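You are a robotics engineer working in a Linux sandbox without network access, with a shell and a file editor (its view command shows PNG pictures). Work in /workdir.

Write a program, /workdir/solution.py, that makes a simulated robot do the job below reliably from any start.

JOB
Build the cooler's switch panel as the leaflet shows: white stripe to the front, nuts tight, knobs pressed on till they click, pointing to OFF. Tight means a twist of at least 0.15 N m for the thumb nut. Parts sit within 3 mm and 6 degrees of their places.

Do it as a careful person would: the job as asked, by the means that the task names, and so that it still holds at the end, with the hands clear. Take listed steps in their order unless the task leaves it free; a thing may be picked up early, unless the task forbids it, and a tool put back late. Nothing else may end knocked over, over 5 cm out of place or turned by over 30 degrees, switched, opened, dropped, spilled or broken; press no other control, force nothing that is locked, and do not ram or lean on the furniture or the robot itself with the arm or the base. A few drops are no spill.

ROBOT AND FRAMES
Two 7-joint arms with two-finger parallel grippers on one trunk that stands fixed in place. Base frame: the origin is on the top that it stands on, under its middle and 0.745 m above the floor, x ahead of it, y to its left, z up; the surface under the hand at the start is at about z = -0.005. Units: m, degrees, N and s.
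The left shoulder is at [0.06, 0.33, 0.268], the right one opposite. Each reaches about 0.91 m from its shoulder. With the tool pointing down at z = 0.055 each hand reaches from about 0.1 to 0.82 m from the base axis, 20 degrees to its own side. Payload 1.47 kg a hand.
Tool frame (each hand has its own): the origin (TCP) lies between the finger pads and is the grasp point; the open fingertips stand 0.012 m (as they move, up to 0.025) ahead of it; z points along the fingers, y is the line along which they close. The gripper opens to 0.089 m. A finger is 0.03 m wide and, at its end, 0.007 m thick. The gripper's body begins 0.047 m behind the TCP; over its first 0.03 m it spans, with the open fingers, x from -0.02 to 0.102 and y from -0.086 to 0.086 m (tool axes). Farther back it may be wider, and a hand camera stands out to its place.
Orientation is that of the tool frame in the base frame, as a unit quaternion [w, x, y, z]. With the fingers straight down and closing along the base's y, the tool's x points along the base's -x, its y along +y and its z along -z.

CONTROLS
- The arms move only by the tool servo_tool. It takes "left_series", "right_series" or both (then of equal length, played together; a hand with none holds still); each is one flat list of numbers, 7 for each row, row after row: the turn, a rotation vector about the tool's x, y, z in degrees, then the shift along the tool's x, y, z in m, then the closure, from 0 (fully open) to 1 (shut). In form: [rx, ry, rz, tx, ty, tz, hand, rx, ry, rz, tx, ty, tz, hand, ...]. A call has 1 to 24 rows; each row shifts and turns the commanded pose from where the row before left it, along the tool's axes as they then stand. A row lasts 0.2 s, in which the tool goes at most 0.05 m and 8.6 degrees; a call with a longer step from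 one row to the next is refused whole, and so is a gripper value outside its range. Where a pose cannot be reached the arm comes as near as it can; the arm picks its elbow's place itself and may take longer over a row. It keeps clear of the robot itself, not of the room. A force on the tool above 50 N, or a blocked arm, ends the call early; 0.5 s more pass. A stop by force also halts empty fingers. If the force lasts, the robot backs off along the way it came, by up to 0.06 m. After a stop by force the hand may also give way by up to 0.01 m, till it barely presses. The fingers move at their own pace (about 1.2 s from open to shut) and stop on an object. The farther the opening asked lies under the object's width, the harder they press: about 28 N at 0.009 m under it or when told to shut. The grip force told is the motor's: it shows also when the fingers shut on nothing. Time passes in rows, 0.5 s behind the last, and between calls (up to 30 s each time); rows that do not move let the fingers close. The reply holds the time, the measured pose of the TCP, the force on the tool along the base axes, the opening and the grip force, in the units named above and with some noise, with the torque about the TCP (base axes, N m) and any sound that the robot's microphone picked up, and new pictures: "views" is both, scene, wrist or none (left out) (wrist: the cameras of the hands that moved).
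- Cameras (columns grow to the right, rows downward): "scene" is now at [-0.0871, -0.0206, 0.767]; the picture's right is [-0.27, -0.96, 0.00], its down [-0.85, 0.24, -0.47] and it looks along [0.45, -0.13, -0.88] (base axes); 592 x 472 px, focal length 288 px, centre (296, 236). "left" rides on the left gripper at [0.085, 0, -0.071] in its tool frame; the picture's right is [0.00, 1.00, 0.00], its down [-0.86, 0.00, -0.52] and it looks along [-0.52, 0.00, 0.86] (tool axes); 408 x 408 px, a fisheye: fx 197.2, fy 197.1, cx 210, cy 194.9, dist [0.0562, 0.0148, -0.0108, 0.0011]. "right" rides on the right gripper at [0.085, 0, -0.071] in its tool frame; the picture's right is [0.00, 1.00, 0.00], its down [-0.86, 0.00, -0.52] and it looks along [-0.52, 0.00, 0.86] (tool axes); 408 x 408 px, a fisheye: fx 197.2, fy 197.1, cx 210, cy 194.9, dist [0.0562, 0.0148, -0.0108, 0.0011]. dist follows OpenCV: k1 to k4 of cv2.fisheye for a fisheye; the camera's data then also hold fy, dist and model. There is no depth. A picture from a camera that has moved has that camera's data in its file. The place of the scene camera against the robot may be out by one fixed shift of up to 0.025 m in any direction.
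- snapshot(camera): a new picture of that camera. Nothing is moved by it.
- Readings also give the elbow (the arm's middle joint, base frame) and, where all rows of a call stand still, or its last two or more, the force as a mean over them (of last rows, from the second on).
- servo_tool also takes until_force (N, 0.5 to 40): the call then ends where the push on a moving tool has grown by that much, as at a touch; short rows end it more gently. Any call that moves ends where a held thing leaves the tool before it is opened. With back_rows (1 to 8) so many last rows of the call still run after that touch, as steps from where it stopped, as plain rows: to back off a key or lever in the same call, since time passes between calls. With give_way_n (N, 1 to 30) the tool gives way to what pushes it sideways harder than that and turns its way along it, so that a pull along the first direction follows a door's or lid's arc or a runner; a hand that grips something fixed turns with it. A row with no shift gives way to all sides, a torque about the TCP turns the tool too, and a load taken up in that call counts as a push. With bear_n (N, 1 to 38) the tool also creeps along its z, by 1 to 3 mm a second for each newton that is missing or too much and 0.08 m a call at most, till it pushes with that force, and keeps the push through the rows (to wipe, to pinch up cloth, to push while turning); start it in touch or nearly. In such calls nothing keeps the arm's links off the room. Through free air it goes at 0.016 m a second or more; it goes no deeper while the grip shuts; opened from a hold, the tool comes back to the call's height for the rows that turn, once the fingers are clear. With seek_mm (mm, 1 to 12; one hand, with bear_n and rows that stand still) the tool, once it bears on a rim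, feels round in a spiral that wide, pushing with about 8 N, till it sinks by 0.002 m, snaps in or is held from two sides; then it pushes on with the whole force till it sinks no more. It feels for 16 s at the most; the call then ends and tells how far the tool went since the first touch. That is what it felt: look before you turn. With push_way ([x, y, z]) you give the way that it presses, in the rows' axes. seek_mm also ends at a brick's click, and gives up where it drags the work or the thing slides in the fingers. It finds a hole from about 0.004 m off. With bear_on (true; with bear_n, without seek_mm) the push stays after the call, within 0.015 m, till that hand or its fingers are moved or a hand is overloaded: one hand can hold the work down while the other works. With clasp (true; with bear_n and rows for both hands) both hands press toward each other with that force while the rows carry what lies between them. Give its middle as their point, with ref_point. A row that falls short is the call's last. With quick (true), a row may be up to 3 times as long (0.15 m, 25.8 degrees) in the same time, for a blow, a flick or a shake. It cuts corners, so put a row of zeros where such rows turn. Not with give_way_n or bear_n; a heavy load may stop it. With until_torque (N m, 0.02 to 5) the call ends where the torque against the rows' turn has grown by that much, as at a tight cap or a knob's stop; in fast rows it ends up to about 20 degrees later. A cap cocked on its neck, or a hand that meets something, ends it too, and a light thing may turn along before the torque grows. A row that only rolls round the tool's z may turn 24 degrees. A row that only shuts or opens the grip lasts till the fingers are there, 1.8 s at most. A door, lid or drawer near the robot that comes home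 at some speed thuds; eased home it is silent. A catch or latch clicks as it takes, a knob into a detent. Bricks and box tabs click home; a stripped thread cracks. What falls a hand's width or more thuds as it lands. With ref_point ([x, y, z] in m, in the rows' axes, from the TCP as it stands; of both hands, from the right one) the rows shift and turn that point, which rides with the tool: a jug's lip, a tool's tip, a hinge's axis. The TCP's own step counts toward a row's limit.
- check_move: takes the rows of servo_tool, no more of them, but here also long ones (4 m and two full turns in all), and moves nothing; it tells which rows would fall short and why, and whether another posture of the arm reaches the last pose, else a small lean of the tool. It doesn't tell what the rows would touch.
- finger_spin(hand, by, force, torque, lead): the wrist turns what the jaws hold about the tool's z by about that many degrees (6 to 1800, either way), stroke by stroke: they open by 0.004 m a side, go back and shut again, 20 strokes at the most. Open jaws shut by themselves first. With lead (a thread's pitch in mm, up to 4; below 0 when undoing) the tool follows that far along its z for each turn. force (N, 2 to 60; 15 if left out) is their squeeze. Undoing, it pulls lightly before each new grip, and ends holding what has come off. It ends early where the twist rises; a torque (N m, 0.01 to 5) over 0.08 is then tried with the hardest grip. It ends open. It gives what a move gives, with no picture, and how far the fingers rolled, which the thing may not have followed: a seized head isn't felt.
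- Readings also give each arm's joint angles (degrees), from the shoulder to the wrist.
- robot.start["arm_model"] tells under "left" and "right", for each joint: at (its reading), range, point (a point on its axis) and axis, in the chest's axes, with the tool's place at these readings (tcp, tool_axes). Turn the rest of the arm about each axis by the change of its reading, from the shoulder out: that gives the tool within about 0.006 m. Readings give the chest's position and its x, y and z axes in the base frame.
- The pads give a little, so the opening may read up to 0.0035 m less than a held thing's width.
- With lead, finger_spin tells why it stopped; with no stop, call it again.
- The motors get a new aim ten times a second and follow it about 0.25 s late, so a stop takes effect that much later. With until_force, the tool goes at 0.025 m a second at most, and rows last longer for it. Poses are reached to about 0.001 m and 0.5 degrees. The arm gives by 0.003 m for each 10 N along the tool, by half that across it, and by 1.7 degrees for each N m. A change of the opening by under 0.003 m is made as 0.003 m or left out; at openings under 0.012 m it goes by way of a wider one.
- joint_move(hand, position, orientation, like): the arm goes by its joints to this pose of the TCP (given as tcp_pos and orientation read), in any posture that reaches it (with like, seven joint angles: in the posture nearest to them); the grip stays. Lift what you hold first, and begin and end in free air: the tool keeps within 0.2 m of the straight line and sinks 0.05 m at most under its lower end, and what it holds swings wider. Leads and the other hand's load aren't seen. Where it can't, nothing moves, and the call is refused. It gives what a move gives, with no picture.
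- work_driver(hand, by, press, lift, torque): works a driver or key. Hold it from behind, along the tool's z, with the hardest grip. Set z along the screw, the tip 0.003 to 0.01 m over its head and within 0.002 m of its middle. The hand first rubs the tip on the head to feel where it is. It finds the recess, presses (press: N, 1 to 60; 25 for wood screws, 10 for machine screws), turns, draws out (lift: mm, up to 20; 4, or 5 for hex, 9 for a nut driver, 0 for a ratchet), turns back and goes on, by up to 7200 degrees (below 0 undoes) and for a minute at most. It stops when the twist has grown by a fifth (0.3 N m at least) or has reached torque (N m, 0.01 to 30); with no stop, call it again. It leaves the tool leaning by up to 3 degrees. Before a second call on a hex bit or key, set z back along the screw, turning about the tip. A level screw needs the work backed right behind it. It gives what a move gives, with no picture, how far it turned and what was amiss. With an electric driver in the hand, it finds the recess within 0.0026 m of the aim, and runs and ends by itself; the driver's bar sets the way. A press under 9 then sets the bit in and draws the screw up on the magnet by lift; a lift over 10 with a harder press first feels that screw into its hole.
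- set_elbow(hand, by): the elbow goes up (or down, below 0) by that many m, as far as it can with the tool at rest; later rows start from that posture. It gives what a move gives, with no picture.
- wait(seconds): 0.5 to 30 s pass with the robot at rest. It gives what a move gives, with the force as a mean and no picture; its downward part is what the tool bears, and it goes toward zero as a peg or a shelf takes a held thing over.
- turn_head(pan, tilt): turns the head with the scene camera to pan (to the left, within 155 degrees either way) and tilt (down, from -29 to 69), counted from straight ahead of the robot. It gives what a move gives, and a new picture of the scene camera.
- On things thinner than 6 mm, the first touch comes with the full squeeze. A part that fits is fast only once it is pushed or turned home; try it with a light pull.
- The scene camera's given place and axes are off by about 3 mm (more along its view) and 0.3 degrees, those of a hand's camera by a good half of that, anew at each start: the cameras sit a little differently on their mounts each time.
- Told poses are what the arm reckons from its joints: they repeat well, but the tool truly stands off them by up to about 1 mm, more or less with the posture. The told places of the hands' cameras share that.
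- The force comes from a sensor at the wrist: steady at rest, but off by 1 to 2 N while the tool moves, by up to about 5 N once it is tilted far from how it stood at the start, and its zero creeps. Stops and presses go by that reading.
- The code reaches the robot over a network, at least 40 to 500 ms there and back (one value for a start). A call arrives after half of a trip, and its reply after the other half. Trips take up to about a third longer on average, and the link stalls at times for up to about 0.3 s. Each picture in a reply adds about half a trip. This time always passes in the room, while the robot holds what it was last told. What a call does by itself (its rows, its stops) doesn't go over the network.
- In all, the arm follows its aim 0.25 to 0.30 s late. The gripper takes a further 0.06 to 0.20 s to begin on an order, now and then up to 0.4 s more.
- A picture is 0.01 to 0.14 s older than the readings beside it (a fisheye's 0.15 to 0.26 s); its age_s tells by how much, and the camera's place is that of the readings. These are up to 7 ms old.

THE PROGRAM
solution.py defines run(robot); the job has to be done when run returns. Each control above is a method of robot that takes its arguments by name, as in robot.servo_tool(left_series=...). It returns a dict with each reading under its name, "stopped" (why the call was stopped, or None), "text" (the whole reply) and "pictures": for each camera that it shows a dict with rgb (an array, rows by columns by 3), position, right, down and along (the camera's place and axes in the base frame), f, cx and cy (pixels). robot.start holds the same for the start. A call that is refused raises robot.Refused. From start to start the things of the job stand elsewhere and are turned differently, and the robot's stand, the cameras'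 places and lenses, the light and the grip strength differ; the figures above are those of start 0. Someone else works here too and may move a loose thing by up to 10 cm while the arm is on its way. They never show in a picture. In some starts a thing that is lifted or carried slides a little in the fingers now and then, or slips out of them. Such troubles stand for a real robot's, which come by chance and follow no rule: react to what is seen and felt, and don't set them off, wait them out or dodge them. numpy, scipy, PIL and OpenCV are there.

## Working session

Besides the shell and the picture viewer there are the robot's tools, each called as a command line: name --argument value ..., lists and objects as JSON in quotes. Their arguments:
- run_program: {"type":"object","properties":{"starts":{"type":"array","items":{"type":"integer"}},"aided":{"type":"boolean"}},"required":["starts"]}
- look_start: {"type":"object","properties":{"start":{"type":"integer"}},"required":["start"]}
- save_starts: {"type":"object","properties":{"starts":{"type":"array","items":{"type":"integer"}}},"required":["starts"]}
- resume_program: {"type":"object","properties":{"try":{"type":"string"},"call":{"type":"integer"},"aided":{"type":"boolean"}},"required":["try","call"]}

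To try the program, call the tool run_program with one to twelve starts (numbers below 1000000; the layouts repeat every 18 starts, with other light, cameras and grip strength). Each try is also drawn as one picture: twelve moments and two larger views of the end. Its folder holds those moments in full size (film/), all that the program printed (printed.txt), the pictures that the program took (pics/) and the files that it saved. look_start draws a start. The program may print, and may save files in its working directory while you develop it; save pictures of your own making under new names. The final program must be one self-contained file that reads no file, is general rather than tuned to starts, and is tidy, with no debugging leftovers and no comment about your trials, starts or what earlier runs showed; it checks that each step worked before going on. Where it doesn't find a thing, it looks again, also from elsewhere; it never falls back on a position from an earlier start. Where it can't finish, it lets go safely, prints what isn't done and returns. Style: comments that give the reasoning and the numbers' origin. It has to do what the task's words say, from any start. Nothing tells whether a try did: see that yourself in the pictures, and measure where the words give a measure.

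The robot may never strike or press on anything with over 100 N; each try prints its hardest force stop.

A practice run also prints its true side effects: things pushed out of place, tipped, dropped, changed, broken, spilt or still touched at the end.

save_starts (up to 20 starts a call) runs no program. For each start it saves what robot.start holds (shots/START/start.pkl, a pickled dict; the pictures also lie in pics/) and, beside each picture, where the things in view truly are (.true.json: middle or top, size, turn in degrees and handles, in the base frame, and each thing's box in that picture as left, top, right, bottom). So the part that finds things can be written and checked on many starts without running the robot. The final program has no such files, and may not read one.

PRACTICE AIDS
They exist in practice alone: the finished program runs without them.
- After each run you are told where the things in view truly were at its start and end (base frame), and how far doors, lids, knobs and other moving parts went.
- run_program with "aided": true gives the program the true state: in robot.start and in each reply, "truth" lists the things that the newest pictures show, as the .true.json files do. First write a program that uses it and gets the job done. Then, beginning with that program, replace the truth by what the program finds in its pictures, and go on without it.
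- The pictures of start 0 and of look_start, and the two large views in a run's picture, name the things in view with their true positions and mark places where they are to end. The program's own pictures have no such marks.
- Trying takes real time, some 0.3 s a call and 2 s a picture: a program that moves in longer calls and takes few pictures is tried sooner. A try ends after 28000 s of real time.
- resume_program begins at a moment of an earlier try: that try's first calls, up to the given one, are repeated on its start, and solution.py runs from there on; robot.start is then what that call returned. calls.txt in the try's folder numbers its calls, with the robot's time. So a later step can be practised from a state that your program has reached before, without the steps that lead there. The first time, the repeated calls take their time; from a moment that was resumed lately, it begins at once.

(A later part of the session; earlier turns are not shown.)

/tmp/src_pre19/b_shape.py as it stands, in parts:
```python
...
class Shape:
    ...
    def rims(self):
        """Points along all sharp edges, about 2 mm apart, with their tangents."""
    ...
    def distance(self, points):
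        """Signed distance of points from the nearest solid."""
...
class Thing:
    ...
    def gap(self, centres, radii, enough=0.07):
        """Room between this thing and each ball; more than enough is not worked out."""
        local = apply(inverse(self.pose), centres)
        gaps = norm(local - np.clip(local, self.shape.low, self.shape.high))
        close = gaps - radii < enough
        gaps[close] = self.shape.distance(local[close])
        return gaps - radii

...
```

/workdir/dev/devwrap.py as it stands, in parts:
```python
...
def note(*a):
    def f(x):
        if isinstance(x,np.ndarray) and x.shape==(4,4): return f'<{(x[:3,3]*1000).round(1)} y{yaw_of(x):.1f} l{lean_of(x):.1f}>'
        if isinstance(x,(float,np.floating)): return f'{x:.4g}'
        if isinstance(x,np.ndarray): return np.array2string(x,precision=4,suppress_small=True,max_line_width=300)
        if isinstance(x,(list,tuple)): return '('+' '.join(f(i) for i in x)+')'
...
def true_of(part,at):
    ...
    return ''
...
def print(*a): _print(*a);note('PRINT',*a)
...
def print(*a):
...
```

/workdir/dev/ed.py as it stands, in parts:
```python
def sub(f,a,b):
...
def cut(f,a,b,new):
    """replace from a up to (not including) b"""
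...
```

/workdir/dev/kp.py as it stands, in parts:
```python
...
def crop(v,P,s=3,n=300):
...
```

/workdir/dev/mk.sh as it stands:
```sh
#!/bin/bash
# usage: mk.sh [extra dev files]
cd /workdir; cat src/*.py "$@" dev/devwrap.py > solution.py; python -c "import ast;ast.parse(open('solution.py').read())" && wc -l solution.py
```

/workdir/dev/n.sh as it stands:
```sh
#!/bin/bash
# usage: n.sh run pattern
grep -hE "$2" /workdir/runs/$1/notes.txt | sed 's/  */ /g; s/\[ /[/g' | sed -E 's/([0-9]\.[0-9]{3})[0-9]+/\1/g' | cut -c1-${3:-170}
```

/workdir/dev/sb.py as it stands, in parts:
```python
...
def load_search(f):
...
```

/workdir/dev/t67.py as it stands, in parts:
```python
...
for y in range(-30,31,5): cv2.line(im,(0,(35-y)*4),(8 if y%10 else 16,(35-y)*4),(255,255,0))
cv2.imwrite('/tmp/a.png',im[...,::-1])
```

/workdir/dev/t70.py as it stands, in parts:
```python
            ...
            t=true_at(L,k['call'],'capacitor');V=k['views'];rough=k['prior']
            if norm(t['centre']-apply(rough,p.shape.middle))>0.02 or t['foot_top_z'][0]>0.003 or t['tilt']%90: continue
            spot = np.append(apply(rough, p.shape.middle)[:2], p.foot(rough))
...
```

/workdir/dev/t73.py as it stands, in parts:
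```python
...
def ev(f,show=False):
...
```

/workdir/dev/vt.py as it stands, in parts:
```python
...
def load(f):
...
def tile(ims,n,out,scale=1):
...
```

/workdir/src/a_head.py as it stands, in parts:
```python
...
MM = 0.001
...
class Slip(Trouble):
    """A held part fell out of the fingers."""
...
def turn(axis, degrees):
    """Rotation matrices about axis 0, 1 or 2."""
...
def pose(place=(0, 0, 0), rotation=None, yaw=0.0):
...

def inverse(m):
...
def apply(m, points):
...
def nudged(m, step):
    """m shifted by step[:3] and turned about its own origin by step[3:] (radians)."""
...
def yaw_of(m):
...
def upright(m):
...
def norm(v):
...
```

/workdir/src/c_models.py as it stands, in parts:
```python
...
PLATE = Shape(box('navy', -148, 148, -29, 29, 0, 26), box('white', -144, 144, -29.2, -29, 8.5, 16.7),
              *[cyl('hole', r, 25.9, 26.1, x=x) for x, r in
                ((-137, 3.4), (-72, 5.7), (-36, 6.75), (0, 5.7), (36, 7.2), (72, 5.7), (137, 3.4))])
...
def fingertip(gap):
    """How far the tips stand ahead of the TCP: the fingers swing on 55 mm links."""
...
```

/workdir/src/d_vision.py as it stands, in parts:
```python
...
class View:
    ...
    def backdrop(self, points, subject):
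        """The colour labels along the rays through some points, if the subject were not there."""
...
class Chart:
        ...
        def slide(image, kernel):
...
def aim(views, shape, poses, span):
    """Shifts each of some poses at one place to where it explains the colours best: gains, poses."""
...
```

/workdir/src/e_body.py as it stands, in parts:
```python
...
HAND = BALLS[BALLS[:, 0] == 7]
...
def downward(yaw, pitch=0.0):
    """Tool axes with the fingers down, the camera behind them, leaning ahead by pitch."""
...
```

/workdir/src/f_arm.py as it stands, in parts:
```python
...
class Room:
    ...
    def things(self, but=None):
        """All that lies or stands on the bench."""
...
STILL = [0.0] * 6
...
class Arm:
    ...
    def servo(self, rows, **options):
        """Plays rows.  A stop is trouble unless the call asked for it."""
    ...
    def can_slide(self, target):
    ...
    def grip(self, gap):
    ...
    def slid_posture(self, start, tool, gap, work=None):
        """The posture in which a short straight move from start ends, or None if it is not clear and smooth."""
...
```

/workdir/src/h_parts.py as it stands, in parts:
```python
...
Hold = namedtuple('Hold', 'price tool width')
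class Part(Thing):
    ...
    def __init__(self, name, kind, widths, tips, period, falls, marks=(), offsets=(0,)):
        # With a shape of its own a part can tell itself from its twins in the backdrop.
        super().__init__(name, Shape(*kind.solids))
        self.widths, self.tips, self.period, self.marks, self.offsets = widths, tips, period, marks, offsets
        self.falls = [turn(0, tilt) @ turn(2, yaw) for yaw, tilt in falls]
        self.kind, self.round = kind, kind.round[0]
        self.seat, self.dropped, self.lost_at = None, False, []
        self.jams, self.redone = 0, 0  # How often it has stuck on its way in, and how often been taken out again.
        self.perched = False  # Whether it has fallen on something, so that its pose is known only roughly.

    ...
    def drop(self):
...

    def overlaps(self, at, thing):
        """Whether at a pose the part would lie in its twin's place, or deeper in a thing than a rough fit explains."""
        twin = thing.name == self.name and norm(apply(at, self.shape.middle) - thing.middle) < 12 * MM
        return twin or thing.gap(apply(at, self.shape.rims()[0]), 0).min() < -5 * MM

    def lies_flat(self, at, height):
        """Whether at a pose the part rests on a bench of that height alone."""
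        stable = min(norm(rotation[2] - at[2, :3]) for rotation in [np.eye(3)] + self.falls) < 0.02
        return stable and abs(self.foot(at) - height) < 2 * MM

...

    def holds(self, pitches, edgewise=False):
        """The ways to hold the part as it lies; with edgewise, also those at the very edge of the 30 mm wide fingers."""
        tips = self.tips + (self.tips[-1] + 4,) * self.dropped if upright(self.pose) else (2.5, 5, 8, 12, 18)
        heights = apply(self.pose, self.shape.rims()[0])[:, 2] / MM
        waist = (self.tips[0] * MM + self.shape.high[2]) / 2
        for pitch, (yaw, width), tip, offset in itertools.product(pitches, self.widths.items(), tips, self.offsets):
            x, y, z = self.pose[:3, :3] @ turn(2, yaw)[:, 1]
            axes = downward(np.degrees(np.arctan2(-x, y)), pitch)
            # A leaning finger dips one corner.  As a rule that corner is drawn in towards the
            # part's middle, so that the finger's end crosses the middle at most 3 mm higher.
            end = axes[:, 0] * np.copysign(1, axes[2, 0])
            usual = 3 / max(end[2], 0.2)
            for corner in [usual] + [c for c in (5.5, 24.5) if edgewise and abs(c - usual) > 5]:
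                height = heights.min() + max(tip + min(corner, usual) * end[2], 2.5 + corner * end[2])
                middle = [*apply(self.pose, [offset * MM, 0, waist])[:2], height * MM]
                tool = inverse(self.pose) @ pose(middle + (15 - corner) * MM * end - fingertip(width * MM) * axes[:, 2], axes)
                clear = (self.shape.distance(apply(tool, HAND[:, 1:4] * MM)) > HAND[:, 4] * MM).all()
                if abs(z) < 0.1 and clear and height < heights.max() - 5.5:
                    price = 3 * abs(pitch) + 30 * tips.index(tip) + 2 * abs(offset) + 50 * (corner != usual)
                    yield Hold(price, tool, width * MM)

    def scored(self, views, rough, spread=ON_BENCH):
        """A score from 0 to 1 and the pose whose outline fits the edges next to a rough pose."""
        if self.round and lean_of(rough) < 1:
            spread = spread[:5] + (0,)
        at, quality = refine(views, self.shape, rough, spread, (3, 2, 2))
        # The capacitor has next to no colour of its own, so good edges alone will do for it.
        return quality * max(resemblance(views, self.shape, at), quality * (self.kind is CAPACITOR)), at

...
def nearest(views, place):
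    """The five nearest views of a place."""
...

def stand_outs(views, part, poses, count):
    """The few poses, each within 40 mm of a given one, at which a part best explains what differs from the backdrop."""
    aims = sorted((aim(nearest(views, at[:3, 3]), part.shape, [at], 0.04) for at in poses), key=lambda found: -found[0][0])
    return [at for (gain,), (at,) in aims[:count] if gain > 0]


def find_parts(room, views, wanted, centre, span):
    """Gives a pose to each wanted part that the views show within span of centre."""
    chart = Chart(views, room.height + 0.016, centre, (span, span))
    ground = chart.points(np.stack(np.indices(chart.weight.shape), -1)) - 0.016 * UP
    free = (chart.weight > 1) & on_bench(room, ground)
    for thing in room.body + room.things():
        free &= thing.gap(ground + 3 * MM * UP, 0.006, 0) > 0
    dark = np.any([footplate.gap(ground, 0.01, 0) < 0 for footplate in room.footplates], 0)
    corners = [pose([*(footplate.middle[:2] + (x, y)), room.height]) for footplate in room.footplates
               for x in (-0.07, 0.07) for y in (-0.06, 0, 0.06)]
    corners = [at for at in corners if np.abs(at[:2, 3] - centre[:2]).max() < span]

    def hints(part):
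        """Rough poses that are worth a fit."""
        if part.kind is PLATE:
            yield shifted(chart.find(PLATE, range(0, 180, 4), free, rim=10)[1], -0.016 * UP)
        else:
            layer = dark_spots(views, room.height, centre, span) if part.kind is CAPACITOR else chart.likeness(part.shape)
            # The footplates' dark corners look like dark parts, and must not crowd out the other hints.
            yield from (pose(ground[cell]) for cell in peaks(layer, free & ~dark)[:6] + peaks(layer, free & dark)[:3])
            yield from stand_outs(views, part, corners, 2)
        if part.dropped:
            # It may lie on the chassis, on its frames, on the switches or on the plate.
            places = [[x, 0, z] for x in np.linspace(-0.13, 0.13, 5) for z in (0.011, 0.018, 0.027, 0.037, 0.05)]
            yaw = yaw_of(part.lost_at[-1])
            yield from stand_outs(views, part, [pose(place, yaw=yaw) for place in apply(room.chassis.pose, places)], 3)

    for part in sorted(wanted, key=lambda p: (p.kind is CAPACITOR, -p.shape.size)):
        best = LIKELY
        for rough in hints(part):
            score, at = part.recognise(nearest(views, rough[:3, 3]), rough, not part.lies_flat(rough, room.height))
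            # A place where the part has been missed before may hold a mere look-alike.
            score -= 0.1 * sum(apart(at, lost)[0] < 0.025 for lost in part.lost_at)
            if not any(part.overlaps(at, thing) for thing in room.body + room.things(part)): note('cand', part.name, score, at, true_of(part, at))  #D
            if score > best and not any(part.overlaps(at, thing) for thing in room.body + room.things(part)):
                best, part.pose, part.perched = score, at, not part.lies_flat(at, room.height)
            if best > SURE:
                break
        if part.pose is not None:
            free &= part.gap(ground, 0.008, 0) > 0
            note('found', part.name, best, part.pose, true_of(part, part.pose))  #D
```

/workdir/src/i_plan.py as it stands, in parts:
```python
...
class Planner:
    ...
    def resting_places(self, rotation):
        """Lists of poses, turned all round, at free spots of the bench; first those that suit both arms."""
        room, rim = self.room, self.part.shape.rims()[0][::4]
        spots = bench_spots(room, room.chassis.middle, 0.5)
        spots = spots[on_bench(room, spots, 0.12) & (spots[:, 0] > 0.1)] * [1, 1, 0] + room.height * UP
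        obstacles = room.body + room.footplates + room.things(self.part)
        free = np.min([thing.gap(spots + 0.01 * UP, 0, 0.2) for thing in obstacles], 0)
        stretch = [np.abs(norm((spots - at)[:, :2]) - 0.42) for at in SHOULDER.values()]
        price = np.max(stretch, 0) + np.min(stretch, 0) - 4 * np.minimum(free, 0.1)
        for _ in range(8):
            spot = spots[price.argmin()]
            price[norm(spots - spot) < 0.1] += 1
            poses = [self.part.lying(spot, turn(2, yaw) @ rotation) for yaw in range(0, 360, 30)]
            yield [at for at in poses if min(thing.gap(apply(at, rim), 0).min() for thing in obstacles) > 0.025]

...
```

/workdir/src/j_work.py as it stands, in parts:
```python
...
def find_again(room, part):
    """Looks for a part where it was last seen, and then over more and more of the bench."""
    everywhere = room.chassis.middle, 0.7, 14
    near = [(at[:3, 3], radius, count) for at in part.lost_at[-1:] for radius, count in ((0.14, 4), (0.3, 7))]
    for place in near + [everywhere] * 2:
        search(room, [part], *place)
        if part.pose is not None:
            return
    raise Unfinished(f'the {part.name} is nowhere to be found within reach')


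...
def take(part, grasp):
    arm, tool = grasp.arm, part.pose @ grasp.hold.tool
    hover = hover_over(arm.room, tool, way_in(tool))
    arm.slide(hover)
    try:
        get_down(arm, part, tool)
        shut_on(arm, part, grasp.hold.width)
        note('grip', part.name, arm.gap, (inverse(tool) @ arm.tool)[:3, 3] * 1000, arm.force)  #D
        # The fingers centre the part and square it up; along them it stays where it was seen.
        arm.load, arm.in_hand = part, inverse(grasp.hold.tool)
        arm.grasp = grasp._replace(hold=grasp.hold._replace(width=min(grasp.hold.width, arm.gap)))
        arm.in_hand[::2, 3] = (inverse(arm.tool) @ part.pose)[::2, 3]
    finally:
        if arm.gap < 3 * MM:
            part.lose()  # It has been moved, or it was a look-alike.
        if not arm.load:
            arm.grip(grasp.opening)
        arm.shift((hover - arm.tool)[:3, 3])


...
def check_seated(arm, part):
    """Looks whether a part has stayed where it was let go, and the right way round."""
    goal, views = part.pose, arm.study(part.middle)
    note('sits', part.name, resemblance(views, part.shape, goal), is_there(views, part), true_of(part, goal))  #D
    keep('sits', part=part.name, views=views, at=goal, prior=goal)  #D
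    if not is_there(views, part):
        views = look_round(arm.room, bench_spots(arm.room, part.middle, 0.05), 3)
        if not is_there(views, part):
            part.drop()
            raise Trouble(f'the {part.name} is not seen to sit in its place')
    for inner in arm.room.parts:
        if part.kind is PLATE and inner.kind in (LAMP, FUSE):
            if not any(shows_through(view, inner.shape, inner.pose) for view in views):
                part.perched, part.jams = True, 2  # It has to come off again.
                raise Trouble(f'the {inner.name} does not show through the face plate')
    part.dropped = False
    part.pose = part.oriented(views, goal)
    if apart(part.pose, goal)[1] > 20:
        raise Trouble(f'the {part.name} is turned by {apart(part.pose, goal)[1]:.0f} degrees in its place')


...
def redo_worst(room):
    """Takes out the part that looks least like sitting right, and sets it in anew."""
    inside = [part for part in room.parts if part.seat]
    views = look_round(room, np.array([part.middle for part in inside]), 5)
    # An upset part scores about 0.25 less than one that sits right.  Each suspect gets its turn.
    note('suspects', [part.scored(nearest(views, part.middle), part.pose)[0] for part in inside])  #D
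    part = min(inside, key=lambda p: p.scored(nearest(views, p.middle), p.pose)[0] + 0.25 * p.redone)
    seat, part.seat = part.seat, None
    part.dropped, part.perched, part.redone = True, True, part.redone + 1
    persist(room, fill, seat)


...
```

```bash
cd /workdir/dev && cat > t74.py <<'EOF'
from sb import *
ims=[]
for n in sys.argv[1:]:
    room,V,p,k,t=load_search(f'/tmp/S/{n}.pkl');P=np.array(t['centre']);print(n,t['centre'],t['yaw'],t['tilt'],t['foot_top_z'],room.height)
    for v in (nearest(V,P)*4)[:4]:
        im=crop(v,P,2.5*norm(v.eye-P)/0.2,230)[0];cv2.putText(im,n[-8:],(2,12),0,0.4,(255,255,0));ims.append(im)
tile(ims,4,'/tmp/a.png')
EOF
python t74.py 025_start107_0205 025_start107_0240 024_start109_0283 022_start80_0491 023_start95_0046; cat > t75.py <<'EOF'
from t73 import *
for r in res:
    if r['name']=='capacitor' and r['inside']:
        good=[x for x in r['rec'] if x['d']<0.015];c=good and max(good,key=lambda x:x['s'])
        print(r['f'][7:10],r['f'][16:-4],c and f"s{c['s']:.2f} q{c['q']:.2f} r{c['r']:.2f} n{sum(c['n'])} in{c['inside']:.2f} d{c['d']*1000:.0f} tilt {c['tilt']}/{c['lean']:.0f}")
print(np.sort([max([x for x in r['rec'] if x['d']<0.015],key=lambda x:x['s'])['inside'] for r in res if any(x['d']<0.015 for x in r['rec'])])[-15:].round(2))
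print(np.sort([sum(max([x for x in r['rec'] if x['d']<0.015],key=lambda x:x['s'])['n']) for r in res if any(x['d']<0.015 for x in r['rec'])])[:15])
print(np.sort([max([x for x in r['rec'] if x['d']<0.015],key=lambda x:x['s'])['gap'] for r in res if any(x['d']<0.015 for x in r['rec'])])[-15:].round(4))
EOF
python t75.py
```

```text
025_start107_0205 [0.387, -0.25, 0.013] -48.0 90 [-0.005, 0.031] -0.0064190867997948615
025_start107_0240 [0.387, -0.25, 0.013] -48.0 90 [-0.005, 0.031] -0.0064190867997948615
024_start109_0283 [0.185, -0.018, 0.003] -36.0 70 [-0.009, 0.015] -0.010772518900093318
022_start80_0491 [0.199, 0.038, 0.013] -49.0 90 [-0.005, 0.031] -0.006001942575117772
023_start95_0046 [0.313, 0.038, 0.01] 8.0 0 [0.0, 0.021] -0.0015571357573626505
021 70_0408 s0.64 q0.70 r0.35 n234 in0.27 d4 tilt 0/111
021 77_0301 s0.51 q0.71 r0.58 n365 in0.00 d1 tilt 0/180
022 80_0491 s0.20 q0.39 r0.53 n320 in0.00 d3 tilt 90/90
022 81_0294 s0.55 q0.72 r0.46 n220 in0.00 d2 tilt 90/90
022 83_0447 s0.71 q0.83 r0.50 n194 in0.30 d3 tilt 63/64
022 83_0477 s0.72 q0.85 r0.49 n305 in0.00 d1 tilt 90/90
023 102_0220 s0.58 q0.72 r0.10 n208 in0.31 d2 tilt 0/84
023 95_0046 s0.27 q0.51 r0.41 n451 in0.00 d3 tilt 0/90
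024 104_0205 s0.63 q0.79 r0.40 n298 in0.00 d3 tilt 90/0
024 105_0243 s0.71 q0.85 r0.49 n287 in0.00 d2 tilt 0/0
024 107_0199 []
024 108_0240 s0.46 q0.67 r0.52 n366 in0.00 d1 tilt 90/90
024 108_0333 s0.54 q0.72 r0.62 n341 in0.00 d1 tilt 0/180
024 109_0283 s0.22 q0.47 r0.22 n294 in0.02 d8 tilt 70/90
024 110_0215 s0.51 q0.72 r0.52 n358 in0.00 d2 tilt 90/90
024 111_0234 s0.53 q0.72 r0.46 n278 in0.00 d2 tilt 0/0
025 105_0233 s0.47 q0.68 r0.59 n329 in0.00 d2 tilt 0/0
025 107_0205 []
025 107_0240 s0.14 q0.34 r0.41 n343 in0.00 d10 tilt 90/180
025 111_0207 s0.55 q0.72 r0.44 n304 in0.00 d1 tilt 180/180
[0.07 0.08 0.1  0.11 0.11 0.12 0.13 0.22 0.22 0.24 0.26 0.27 0.3  0.31
 0.34]
[ 19  36  60  72  80  95 100 103 112 116 119 121 122 123 131]
[0.     0.     0.     0.     0.0001 0.0002 0.0002 0.0003 0.0003 0.0004
 0.0005 0.0009 0.001  0.0028 0.0054]
```

View /tmp/a.png

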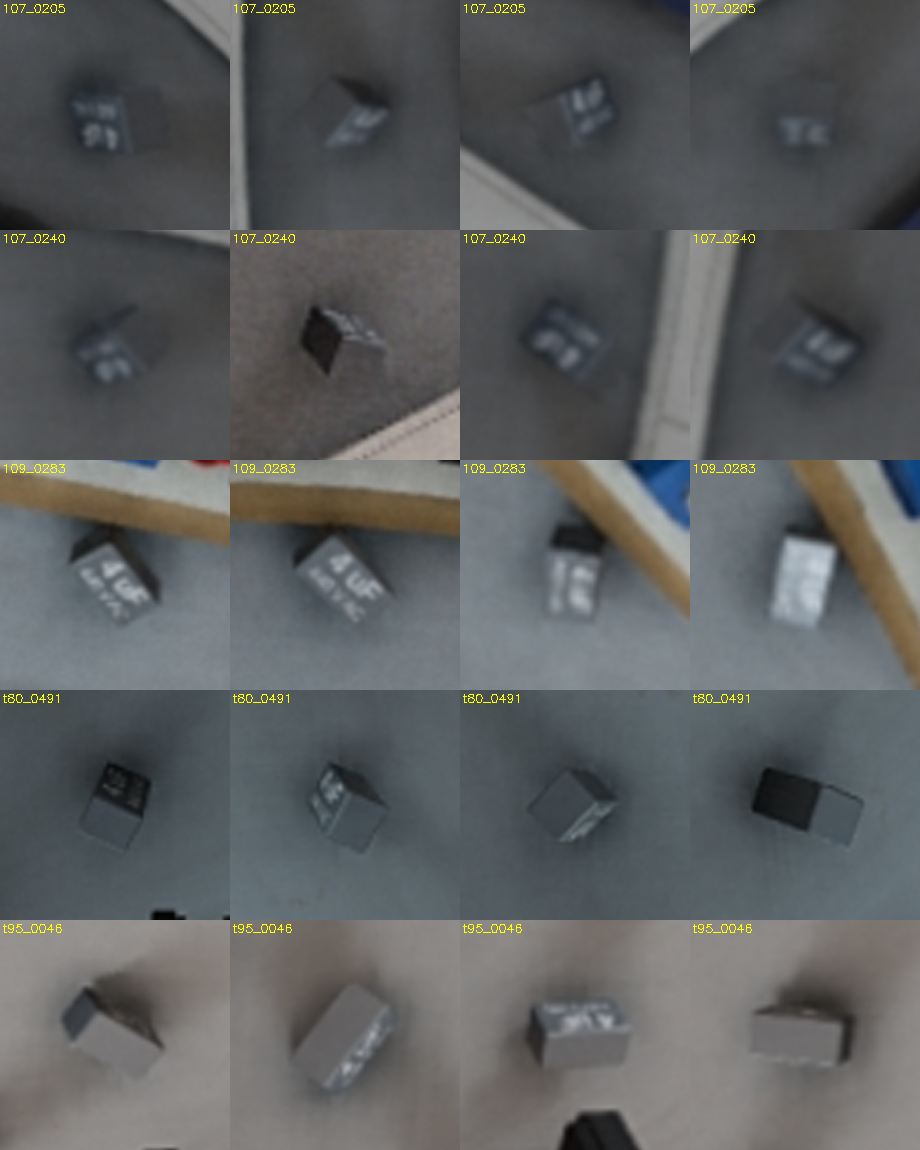

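```bash
cd /workdir/dev && cat > t76.py <<'EOF'
from t73 import *
import glob
try: C=pickle.load(open('/tmp/cent.pkl','rb'))
except Exception:
    C={r['f']:(lambda k:(k['at'][:3,3],k['radius']))(pickle.load(open(r['f'],'rb'))[0]) for r in res};pickle.dump(C,open('/tmp/cent.pkl','wb'))
def dist(c): return np.linalg.norm((c['at'][:3,3]-C[c['f']][0])[:2])
first={}
for r in res: first.setdefault((r['f'][:-9],r['name']),r)
print(np.sort([np.linalg.norm((r['t']['centre']-C[r['f']][0])[:2]) for r in first.values() if r['t'] and C[r['f']][1]<0.2]).round(2)[::5])
ok=lambda c:(not c['ov']) and c['inside']<0.4 and c['gap']<0.006
ev(lambda c:c['s']*(not c['ov']))
ev(lambda c:c['s']*ok(c))
cap=lambda c:min(c['s'],c['q']*c['r']+0.03) if c['name']=='capacitor' and not c['flat'] else c['s']
ev(lambda c:cap(c)*ok(c))
near=lambda c:np.abs((c['at'][:3,3]-C[c['f']][0])[:2]).max()<C[c['f']][1]+0.04
ev(lambda c:cap(c)*ok(c)*near(c),True)
EOF
python t76.py
```

```text
[0.   0.   0.   0.01 0.01 0.01 0.01 0.02 0.03 0.04 0.04 0.05 0.06 0.06
 0.07 0.08 0.08 0.08 0.09 0.1  0.1  0.12 0.16 0.24]
{'0WRONG': 21, '0none': 2, '0ok': 2, '1WRONG': 10, '1none': 4, '1ok': 139}
{'0WRONG': 16, '0none': 5, '0ok': 4, '1WRONG': 7, '1none': 6, '1ok': 140}
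{'0WRONG': 15, '0none': 6, '0ok': 4, '1WRONG': 7, '1none': 7, '1ok': 139}
020 62_0592 thumb 0 | s0.58 q0.74 r0.79 v1.00 n162 in0.00 g0 F [277 104   8] | true []
021 67_0381 fuse  1 | s0.26 q0.41 r0.56 v1.00 n158 in0.00 g3 P [54 40 31] | true s0.22 q0.47 r0.50 v1.00 n131 in0.07 g-2 P [55 42 23]
021 71_0072 yello 1 | s0.47 q0.66 r0.68 v0.95 n236 in0.14 g-3 P [87 34 20] | true s0.46 q0.71 r0.64 v1.00 n316 in0.11 g-2 P [67 42 22]
021 75_0584 face  1 | None | true s0.14 q0.30 r0.33 v1.00 n1257 in0.00 g0 F [28 87 12]
021 75_0600 face  1 | None | true []
021 77_0794 point 0 | s0.35 q0.79 r0.69 v1.00 n213 in0.00 g-0 P [-10 -65  10] | true []
021 77_0933 point 0 | s0.61 q0.88 r0.73 v1.00 n264 in0.00 g-0 P [80 86 10] | true []
022 80_0491 capac 1 | None | true s0.20 q0.39 r0.53 v1.00 n320 in0.00 g-0 F [-314   60   17]
022 80_1363 point 0 | s0.28 q0.64 r0.76 v1.00 n217 in0.00 g-0 P [136  90   8] | true []
022 81_0511 thumb 0 | s0.71 q0.85 r0.85 v1.00 n194 in0.00 g0 F [223 224   6] | true []
022 81_0713 thumb 0 | s0.63 q0.76 r0.83 v1.00 n224 in0.00 g0 F [275 134   6] | true []
022 82_0349 thumb 0 | s0.58 q0.68 r0.81 v1.00 n171 in0.00 g0 F [-223  -40    7] | true []
022 82_0861 point 0 | s0.38 q0.72 r0.81 v1.00 n285 in0.00 g-0 P [215 -56   9] | true []
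022 85_0766 point 1 | None | true s0.54 q0.55 r0.86 v1.00 n197 in0.10 g-7 P [-117  -24   49] OV
022 86_0452 capac 0 | s0.30 q0.46 r0.59 v0.67 n38 in0.00 g0 F [-563   79   17] | true []
022 86_0467 capac 0 | s0.26 q0.44 r0.60 v1.00 n218 in0.00 g0 F [-487  179    8] | true []
022 87_0423 thumb 1 | None | true []
022 87_0437 thumb 1 | None | true []
022 91_0208 fuse  1 | s0.21 q0.42 r0.50 v1.00 n165 in0.00 g5 P [28 58 32] | true s0.20 q0.41 r0.49 v1.00 n149 in0.03 g-1 P [25 60 12]
022 91_0223 fuse  0 | s0.22 q0.30 r0.49 v1.00 n42 in0.00 g0 F [ 258 -131    8] | true s0.47 q0.65 r0.68 v1.00 n36 in0.00 g5 P [31 55 20]
022 91_0989 point 0 | s0.69 q0.91 r0.82 v1.00 n342 in0.00 g-0 P [ 261 -102    9] | true []
023 102_0220 capac 1 | None | true s0.58 q0.72 r0.10 v1.00 n208 in0.31 g-4 P [-110   -1   22]
024 106_0215 capac 0 | s0.38 q0.59 r0.40 v1.00 n66 in0.06 g-1 F [-229  451   11] | true []
024 106_0223 capac 0 | s0.22 q0.45 r0.41 v1.00 n160 in0.00 g0 F [-241  466    9] | true []
024 107_0199 capac 1 | None | true []
024 109_0291 capac 0 | s0.33 q0.38 r0.90 v0.99 n173 in0.00 g0 F [-424  -84   10] | true []
025 107_0205 capac 1 | None | true []
025 107_0240 capac 1 | s0.55 q0.66 r0.30 v0.82 n210 in0.26 g-4 P [-71   5  25] | true s0.14 q0.34 r0.41 v1.00 n343 in0.00 g0 F [-93 167  10]
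{'0WRONG': 15, '0none': 8, '0ok': 2, '1WRONG': 4, '1none': 9, '1ok': 140}
```

```bash
cd /workdir && dev/n.sh 025_start111 "." 200 | awk -F'#' '{split($2,a,"]"); if (a[1]>=355 && a[1]<=563) print}' | grep -vE "settled|pin|seat |sweep|move " | head -70
```

```text
[596/556#356] touch 3 [0.014 0.352 13.669] [0. -0.4 -1.1] T[0.3 0.1 1.5 y-0.3 l0]
[598/560#357] touch 8 [-0.286 0.152 10.369] [0.2 -0.2 -1.3] T[0.6 0.3 1.8 y-0.3 l0]
[617/597#358] seek [-3.886 -0.047 -1.030] [1.6 0.3 5.8] None T[0.2 -0.5 3.2 y0.0 l0]
[624/604#364] sits face plate 0.588 True T[-3.6 -0.6 2.1 y-0.0 l0]
[624/604#364] PRINT Trying again: the fuse holder does not show through the face plate.
[624/613#364] PLAN face plate right 60.61 False <[0. 0. 30.4] y-0.0 l180.0> [19. -22. -6. 159. -3. 44. 65.] [97. -1. -19. 138. -0. 43. 7.]
[646/625#372] measure face plate 2 0.406 0 <[352.8 -258.6 7.9] y-49.1 l0.0> 3.854 0.15 T[0.3 -0.3 2.1 y0.1 l0]
[653/630#377] grip face plate 0.058 [-0.116 -0.605 -0.601] [-0.5 -0.1 -0.2]
[670/650#389] touch 3 [-0.045 -1.143 -0.466] [-0.3 0.1 1. ] T[-0.2 -0.7 2.1 y-0.0 l0]
[686/665#397] suspects (0.482 0.471 0.439 0.315 0.311 0.269)
[686/666#397] PLAN capacitor left 36.37 False <[0. 0. 36.5] y-0.0 l180.0> [69. 23. -3. 106. 2. 51. 16.] [54. 16. 0. 115. -0. 48. -24.]
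[700/675#404] measure capacitor 2 0.237 0 <[284.3 -174.4 8. ] y-49.1 l0.0> 0.923 0.106 T[-3.3 -0.6 2.0 y-179.9 l0]
[707/679#409] grip capacitor 0.036 [-0.486 1.143 0.725] [0. 0. 0.5]
[719/690#418] touch 3 [-0.177 -0.361 -0.164 ] [0.3 -0.1 0.5] T[-0.6 1.0 1.8 y-179.9 l0]
[722/692#420] PLAN capacitor left 53.54 True <[0. 0. 36.5] y-0.0 l180.0> [54. 16. 0. 115. -0. 48. -24.] [69. 23. -3. 106. 2. 51. 16.]
[730/701#426] measure capacitor 2 0.404 0 <[356.2 -89.8 -4. ] y-78.3 l0.0> 2.331 0.696 T[-0.2 -1.2 3.0 y179.3 l0]
[740/706#431] grip capacitor 0.036 [-0.035 0.059 -0.314 ] [0.3 -0.1 0.2]
[760/729#446] touch 3 [-0.902 0.641 -1.187] [0.1 -0.5 0.3] T[0.8 -1.1 2.9 y179.3 l0]
[768/734#452] sits capacitor 0.160 True T[-1.2 0.6 1.7 y179.2 l0]
[768/738#452] PLAN face plate right 68.53 True <[0. 0. 30.4] y-0.0 l180.0> [97. -1. -19. 138. -0. 43. 7.] [18. -23. -5. 159. -3. 44. 65.]
[789/753#464] measure face plate 2 0.438 0 <[148. 73.6 -2.8] y71.2 l0.0> 1.472 0.200 T[-0.1 -0.5 1.8 y-0.2 l0]
[798/759#469] grip face plate 0.058 [0.093 -0.724 -0.214] [0.2 0. -0.2]
[799/760#470] PRINT Trying again: the face plate slipped out of the fingers.
[820/776#481] cand face plate 0.447 <[148. 74.2 -2.7] y70.1 l0.0> T[-0.0 -0.2 1.7 y-0.1 l0]
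[820/777#481] found face plate 0.447 <[148. 74.2 -2.7] y70.1 l0.0> T[-0.0 -0.2 1.7 y-0.1 l0]
[820/780#481] PLAN face plate right 65.95 True <[0. 0. 30.4] y-0.0 l180.0> [96. -1. -19. 138. -0. 43. 8.] [18. -23. -5. 159. -3. 44. 65.]
[842/794#492] measure face plate 2 0.436 0 <[147.8 74.1 -3.2] y70.1 l0.0> 0.519 0.028 T[0.1 -0.1 2.2 y-0.1 l0]
[850/800#497] grip face plate 0.058 [-0.259 -0.027 0.370] [0.3 0. -0.3]
[870/823#509] touch 3 [-0.861 0.124 -0.780] [0.2 0.1 -1.2] T[0.5 0.2 2.5 y0.2 l0]
[878/829#515] sits face plate 0.640 True T[-0.3 0.3 1.7 y0.2 l0]
[878/829#515] PRINT Trying again: the fuse holder does not show through the face plate.
[878/835#515] PLAN face plate left 89.01 False <[-30. -0. 30.4] y-0.0 l180.0> [62. 37. 3. 83. -2. 60. 16.] [31. -1. 44. 137. 1. 43. -65.]
[895/845#522] measure face plate 2 0.471 0 <[355.8 -258.8 8.3] y-49.1 l0.0> 0.754 0.132 T[-0.7 0.9 1.7 y0.1 l0]
[902/850#527] grip face plate 0.058 [0.292 1.087 -1.149 ] [0.1 0.3 1.4]
[905/853#529] PRINT Trying again: the face plate slipped out of the fingers.
[926/873#539] cand face plate 0.650 <[353.9 -259.8 26.3] y-53.3 l26.1> T[-0.4 -0.5 -16.3 y0.3 l26]
[926/873#539] found face plate 0.650 <[353.9 -259.8 26.3] y-53.3 l26.1> T[-0.4 -0.5 -16.3 y0.3 l26]
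[926/873#539] PRINT Trying again: no hand can bring what looks like the face plate to its seat.
[944/891#547] cand face plate 0.511 <[353.2 -260. 25.5] y-53.4 l25.8> T[0.2 -0.2 -15.5 y0.4 l26]
[944/891#547] found face plate 0.511 <[353.2 -260. 25.5] y-53.4 l25.8> T[0.2 -0.2 -15.5 y0.4 l26]
[944/891#547] PRINT Trying again: no hand can bring what looks like the face plate to its seat.
[970/922#555] cand face plate 0.456 <[353.7 -259.4 25.6] y-53.4 l25.8> T[-0.3 -0.9 -15.6 y0.4 l26]
[970/925#555] cand face plate 0.459 <[353.7 -259.4 25.6] y-53.4 l25.8> T[-0.3 -0.9 -15.6 y0.4 l26]
[970/925#555] found face plate 0.459 <[353.7 -259.4 25.6] y-53.4 l25.8> T[-0.3 -0.9 -15.6 y0.4 l26]
[970/925#555] PRINT Trying again: no hand can bring what looks like the face plate to its seat.
[997/950#563] cand face plate 0.293 <[353.4 -259.8 26. ] y-53.5 l25.9> T[0.0 -0.4 -16.0 y0.5 l26]
[997/955#563] cand face plate 0.296 <[353.4 -259.8 26. ] y-53.5 l25.9> T[-0.0 -0.4 -16.0 y0.5 l26]
[997/962#563] cand face plate 0.292 <[353.4 -259.8 26. ] y-53.5 l25.9> T[-0.0 -0.4 -16.0 y0.5 l26]
[997/962#563] found face plate 0.296 <[353.4 -259.8 26. ] y-53.5 l25.9> T[-0.0 -0.4 -16.0 y0.5 l26]
[997/962#563] PRINT Trying again: no hand can bring what looks like the face plate to its seat.
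```

```bash
cd /workdir/dev && cat drop.py; cat ed.py; cat > /tmp/e.py <<'EOF'
from ed import *
f='/workdir/src/h_parts.py'
cut(f,"    def overlaps(self, at, thing):","    def lies_flat(",'''    def can_lie(self, at, things, height):
        """Whether at a pose the part rests on something, and reaches no farther into it than a rough fit explains."""
        rim, middle = apply(at, self.shape.rims()[0]), apply(at, self.shape.middle)
        gaps = np.min([rim[:, 2] - height, *(thing.gap(rim, 0) for thing in things)], 0)
        twin = any(thing.name == self.name and norm(middle - thing.middle) < 12 * MM for thing in things)
        return not twin and abs(gaps.min()) < 6 * MM and np.mean(gaps < -0.5 * MM) < 0.4

''')
sub(f,"""            if not any(part.overlaps(at, thing) for thing in room.body + room.things(part)): note('cand', part.name, score, at, true_of(part, at))  #D
            if score > best and not any(part.overlaps(at, thing) for thing in room.body + room.things(part)):""",
"""            if score > 0.1: note('cand', part.name, score, part.can_lie(at, room.body + room.things(part), room.height), at, true_of(part, at))  #D
            if score > best and part.can_lie(at, room.body + room.things(part), room.height):""")
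sub(f,"""    corners = [at for at in corners if np.abs(at[:2, 3] - centre[:2]).max() < span]

""","""
    def stand_outs(part, poses, count):
        \"\"\"The few poses, each within 40 mm of a given one, that best explain what differs from the backdrop.\"\"\"
        aims = [aim(nearest(views, at[:3, 3]), part.shape, [at], 0.04)
                for at in poses if np.abs(at[:2, 3] - centre[:2]).max() < span]
        return [at for (gain,), (at,) in sorted(aims, key=first, reverse=True)[:count] if gain > 0]

""")
cut(f,"def stand_outs(views, part, poses, count):","def find_parts(","")
sub(f,"stand_outs(views, part, corners, 2)","stand_outs(part, corners, 2)")
sub(f,"stand_outs(views, part, [pose","stand_outs(part, [pose")
sub(f,"yaw = yaw_of(part.lost_at[-1])","yaw = yaw_of(part.lost_at[0])")
sub(f,"""        self.seat, self.dropped, self.lost_at = None, False, []
        self.jams, self.redone = 0, 0  # How often it has stuck on its way in, and how often been taken out again.
""","""        self.seat, self.dropped = None, False
        self.lost_at = []  # Where it has gone missing since a hand last took it.
        self.jams = 0  # How often it has stuck on its way in.
        self.trust = 0.0  # What speaks for its sitting right besides its looks, as a score.
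""")
f='/workdir/src/j_work.py'
sub(f,"for at in part.lost_at[-1:]","for at in part.lost_at[:1]")
sub(f,"Looks for a part where it was last seen,","Looks for a part where it first went missing,")
sub(f,"arm.load, arm.in_hand = part, inverse(grasp.hold.tool)","arm.load, arm.in_hand, part.lost_at = part, inverse(grasp.hold.tool), []")
sub(f,"part.perched, part.jams = True, 2  # It has to come off again.","part.perched, part.jams, inner.trust = True, 2, -1  # The plate has to come off again.")
sub(f,"p.pose)[0] + 0.25 * p.redone)","p.pose)[0] + p.trust)")
sub(f,"part.dropped, part.perched, part.redone = True, True, part.redone + 1","part.dropped, part.perched, part.trust = True, True, max(part.trust, 0) + 0.25")
EOF
PYTHONPATH=$PYTHONPATH:. python /tmp/e.py; grep -n "redone\|overlaps" ../src/*
```

```text
# ---- development only: let go of parts on purpose to practise the recovery
_lower=lower;_DR={};_take=take;_pto=point_to_off
def _init(room):
    if not _DR:
        _DR['rng']=rng=np.random.default_rng(int(abs(room.chassis.pose[0,3])*1e7));o=[room.parts[i] for i in rng.permutation(12)]
        _DR['todo']=[p for p in o[:NDROP] if p.kind is not PLATE];_DR['bench']=o[NDROP:NDROP+NBENCH];_DR['knobs']=[5,-5,0]
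def _letgo(arm):
    part=arm.load;note('LETGO',part.name,arm.tool);arm.load=None
    arm.grip(arm.gap+0.006);arm.servo([STILL]*3);arm.grip(0);part.drop();raise Slip(f'(test) {part.name}')
def take(part,grasp):
    _take(part,grasp);arm=grasp.arm;_init(arm.room)
    if part in _DR['bench']:
        _DR['bench'].remove(part);t=nudged(arm.tool,np.r_[0,0,0.03,_DR['rng'].normal(size=2)*0.25*(part.kind is not PLATE),0])
        if arm.slid_posture(arm.joints,t,arm.gap) is not None and arm.can_slide(t): arm.slide(t)
        _letgo(arm)
def point_to_off(room,knob):
    if len(_DR['knobs'])==2 and 'snap' not in room.heard: return knob
    return _pto(room,knob)
def lower(arm,goal,entry,enough,feel=False):
    room=arm.room
    if feel and arm.load in _DR['todo']:
        rng=_DR['rng'];_DR['todo'].remove(arm.load)
        t=shifted(arm.tool,room.chassis.pose[:3,:3]@(rng.normal(size=3)*[0.025,0.012,0]*rng.choice([0.15,1,1])))
        if arm.slid_posture(arm.joints,t,arm.gap) is not None and arm.can_slide(t): arm.slide(t)
        _letgo(arm)
    if feel and arm.load.kind is KNOB and _DR['knobs']: goal=goal@pose(yaw=_DR['knobs'].pop(0))
    return _lower(arm,goal,entry,enough,feel)
NDROP=2;NBENCH=3
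def sub(f,a,b):
    f='/workdir/src/'+f.replace('.py','')+'.py' if '/' not in f else f
    s=open(f).read();assert s.count(a)==1,(f,a,s.count(a));open(f,'w').write(s.replace(a,b))
def cut(f,a,b,new):
    """replace from a up to (not including) b"""
    f='/workdir/src/'+f.replace('.py','')+'.py' if '/' not in f else f
    s=open(f).read();i=s.index(a);j=s.index(b,i) if b else len(s);open(f,'w').write(s[:i]+new+s[j:])
```

```bash
cd /workdir/dev && cat > e.py <<'EOF'
from ed import *
f='h_parts'
cut(f,"    def holds(self, pitches, edgewise=False):","    def scored(",'''    def holds(self, pitches, edgewise=False):
        """The ways to hold the part as it lies; with edgewise, also those at the very edge of the 30 mm wide fingers."""
        at = pose() if self.kind is PLATE else self.pose  # The plate is held in the same way however it leans.
        tips = self.tips + (self.tips[-1] + 4,) * self.dropped if upright(at) else (2.5, 5, 8, 12, 18)
        heights = apply(at, self.shape.rims()[0])[:, 2] / MM
        waist = (self.tips[0] * MM + self.shape.high[2]) / 2
        for pitch, (yaw, width), tip, offset in itertools.product(pitches, self.widths.items(), tips, self.offsets):
            x, y, z = at[:3, :3] @ turn(2, yaw)[:, 1]
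            axes = downward(np.degrees(np.arctan2(-x, y)), pitch)
            # A leaning finger dips one corner.  As a rule that corner is drawn in towards the
            # part's middle, so that the finger's end crosses the middle at most 3 mm higher.
            end = axes[:, 0] * np.copysign(1, axes[2, 0])
            usual = 3 / max(end[2], 0.2)
            for corner in [usual] + [c for c in (5.5, 24.5) if edgewise and abs(c - usual) > 5]:
                height = heights.min() + max(tip + min(corner, usual) * end[2], 2.5 + corner * end[2])
                middle = [*apply(at, [offset * MM, 0, waist])[:2], height * MM]
                place = middle + (15 - corner) * MM * end - fingertip(width * MM) * axes[:, 2]
                tool = inverse(at) @ pose(place, axes)
                clear = (self.shape.distance(apply(tool, HAND[:, 1:4] * MM)) > HAND[:, 4] * MM).all()
                if abs(z) < 0.1 and clear and height < heights.max() - 5.5:
                    price = 3 * abs(pitch) + 30 * tips.index(tip) + 2 * abs(offset) + 50 * (corner != usual)
                    yield Hold(price, tool, width * MM)

''')
f='i_plan'
sub(f,"""        room, rim = self.room, self.part.shape.rims()[0][::4]
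""","""        room, rim = self.room, self.part.shape.rims()[0][::4]
        if self.part.kind is PLATE:
            rotation = turn(2, yaw_of(rotation))  # It is always laid flat.
""")
EOF
python e.py; cat > dropplate.py <<'EOF'


# ---- development only: drop the capacitor and the plate near the chassis
_lower=lower;_DR={}
def lower(arm,goal,entry,enough,feel=False):
    room=arm.room
    if not _DR: _DR['rng']=np.random.default_rng(int(abs(room.chassis.pose[0,3])*1e7));_DR['todo']=[room.parts[5],room.parts[6],room.parts[6]]
    if feel and arm.load in _DR['todo']:
        rng=_DR['rng'];part=arm.load;_DR['todo'].remove(part)
        t=nudged(arm.tool,np.r_[room.chassis.pose[:3,:3]@(rng.normal(size=3)*[0.025,0.02,0]*rng.choice([0.3,1,1])),0,0,rng.normal()*rng.choice([0.05,0.4])])
        if arm.slid_posture(arm.joints,t,arm.gap) is not None and arm.can_slide(t): arm.slide(t)
        note('LETGO',part.name,arm.tool);arm.load=None
        arm.grip(arm.gap+0.006);arm.servo([STILL]*3);arm.grip(0);part.drop();raise Slip(f'(test) {part.name}')
    return _lower(arm,goal,entry,enough,feel)
_ls=leaflet_steps
def leaflet_steps(): return _ls()[:7]
EOF
cd ..; dev/mk.sh dev/dropplate.py
```

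```text
2244 solution.py
```

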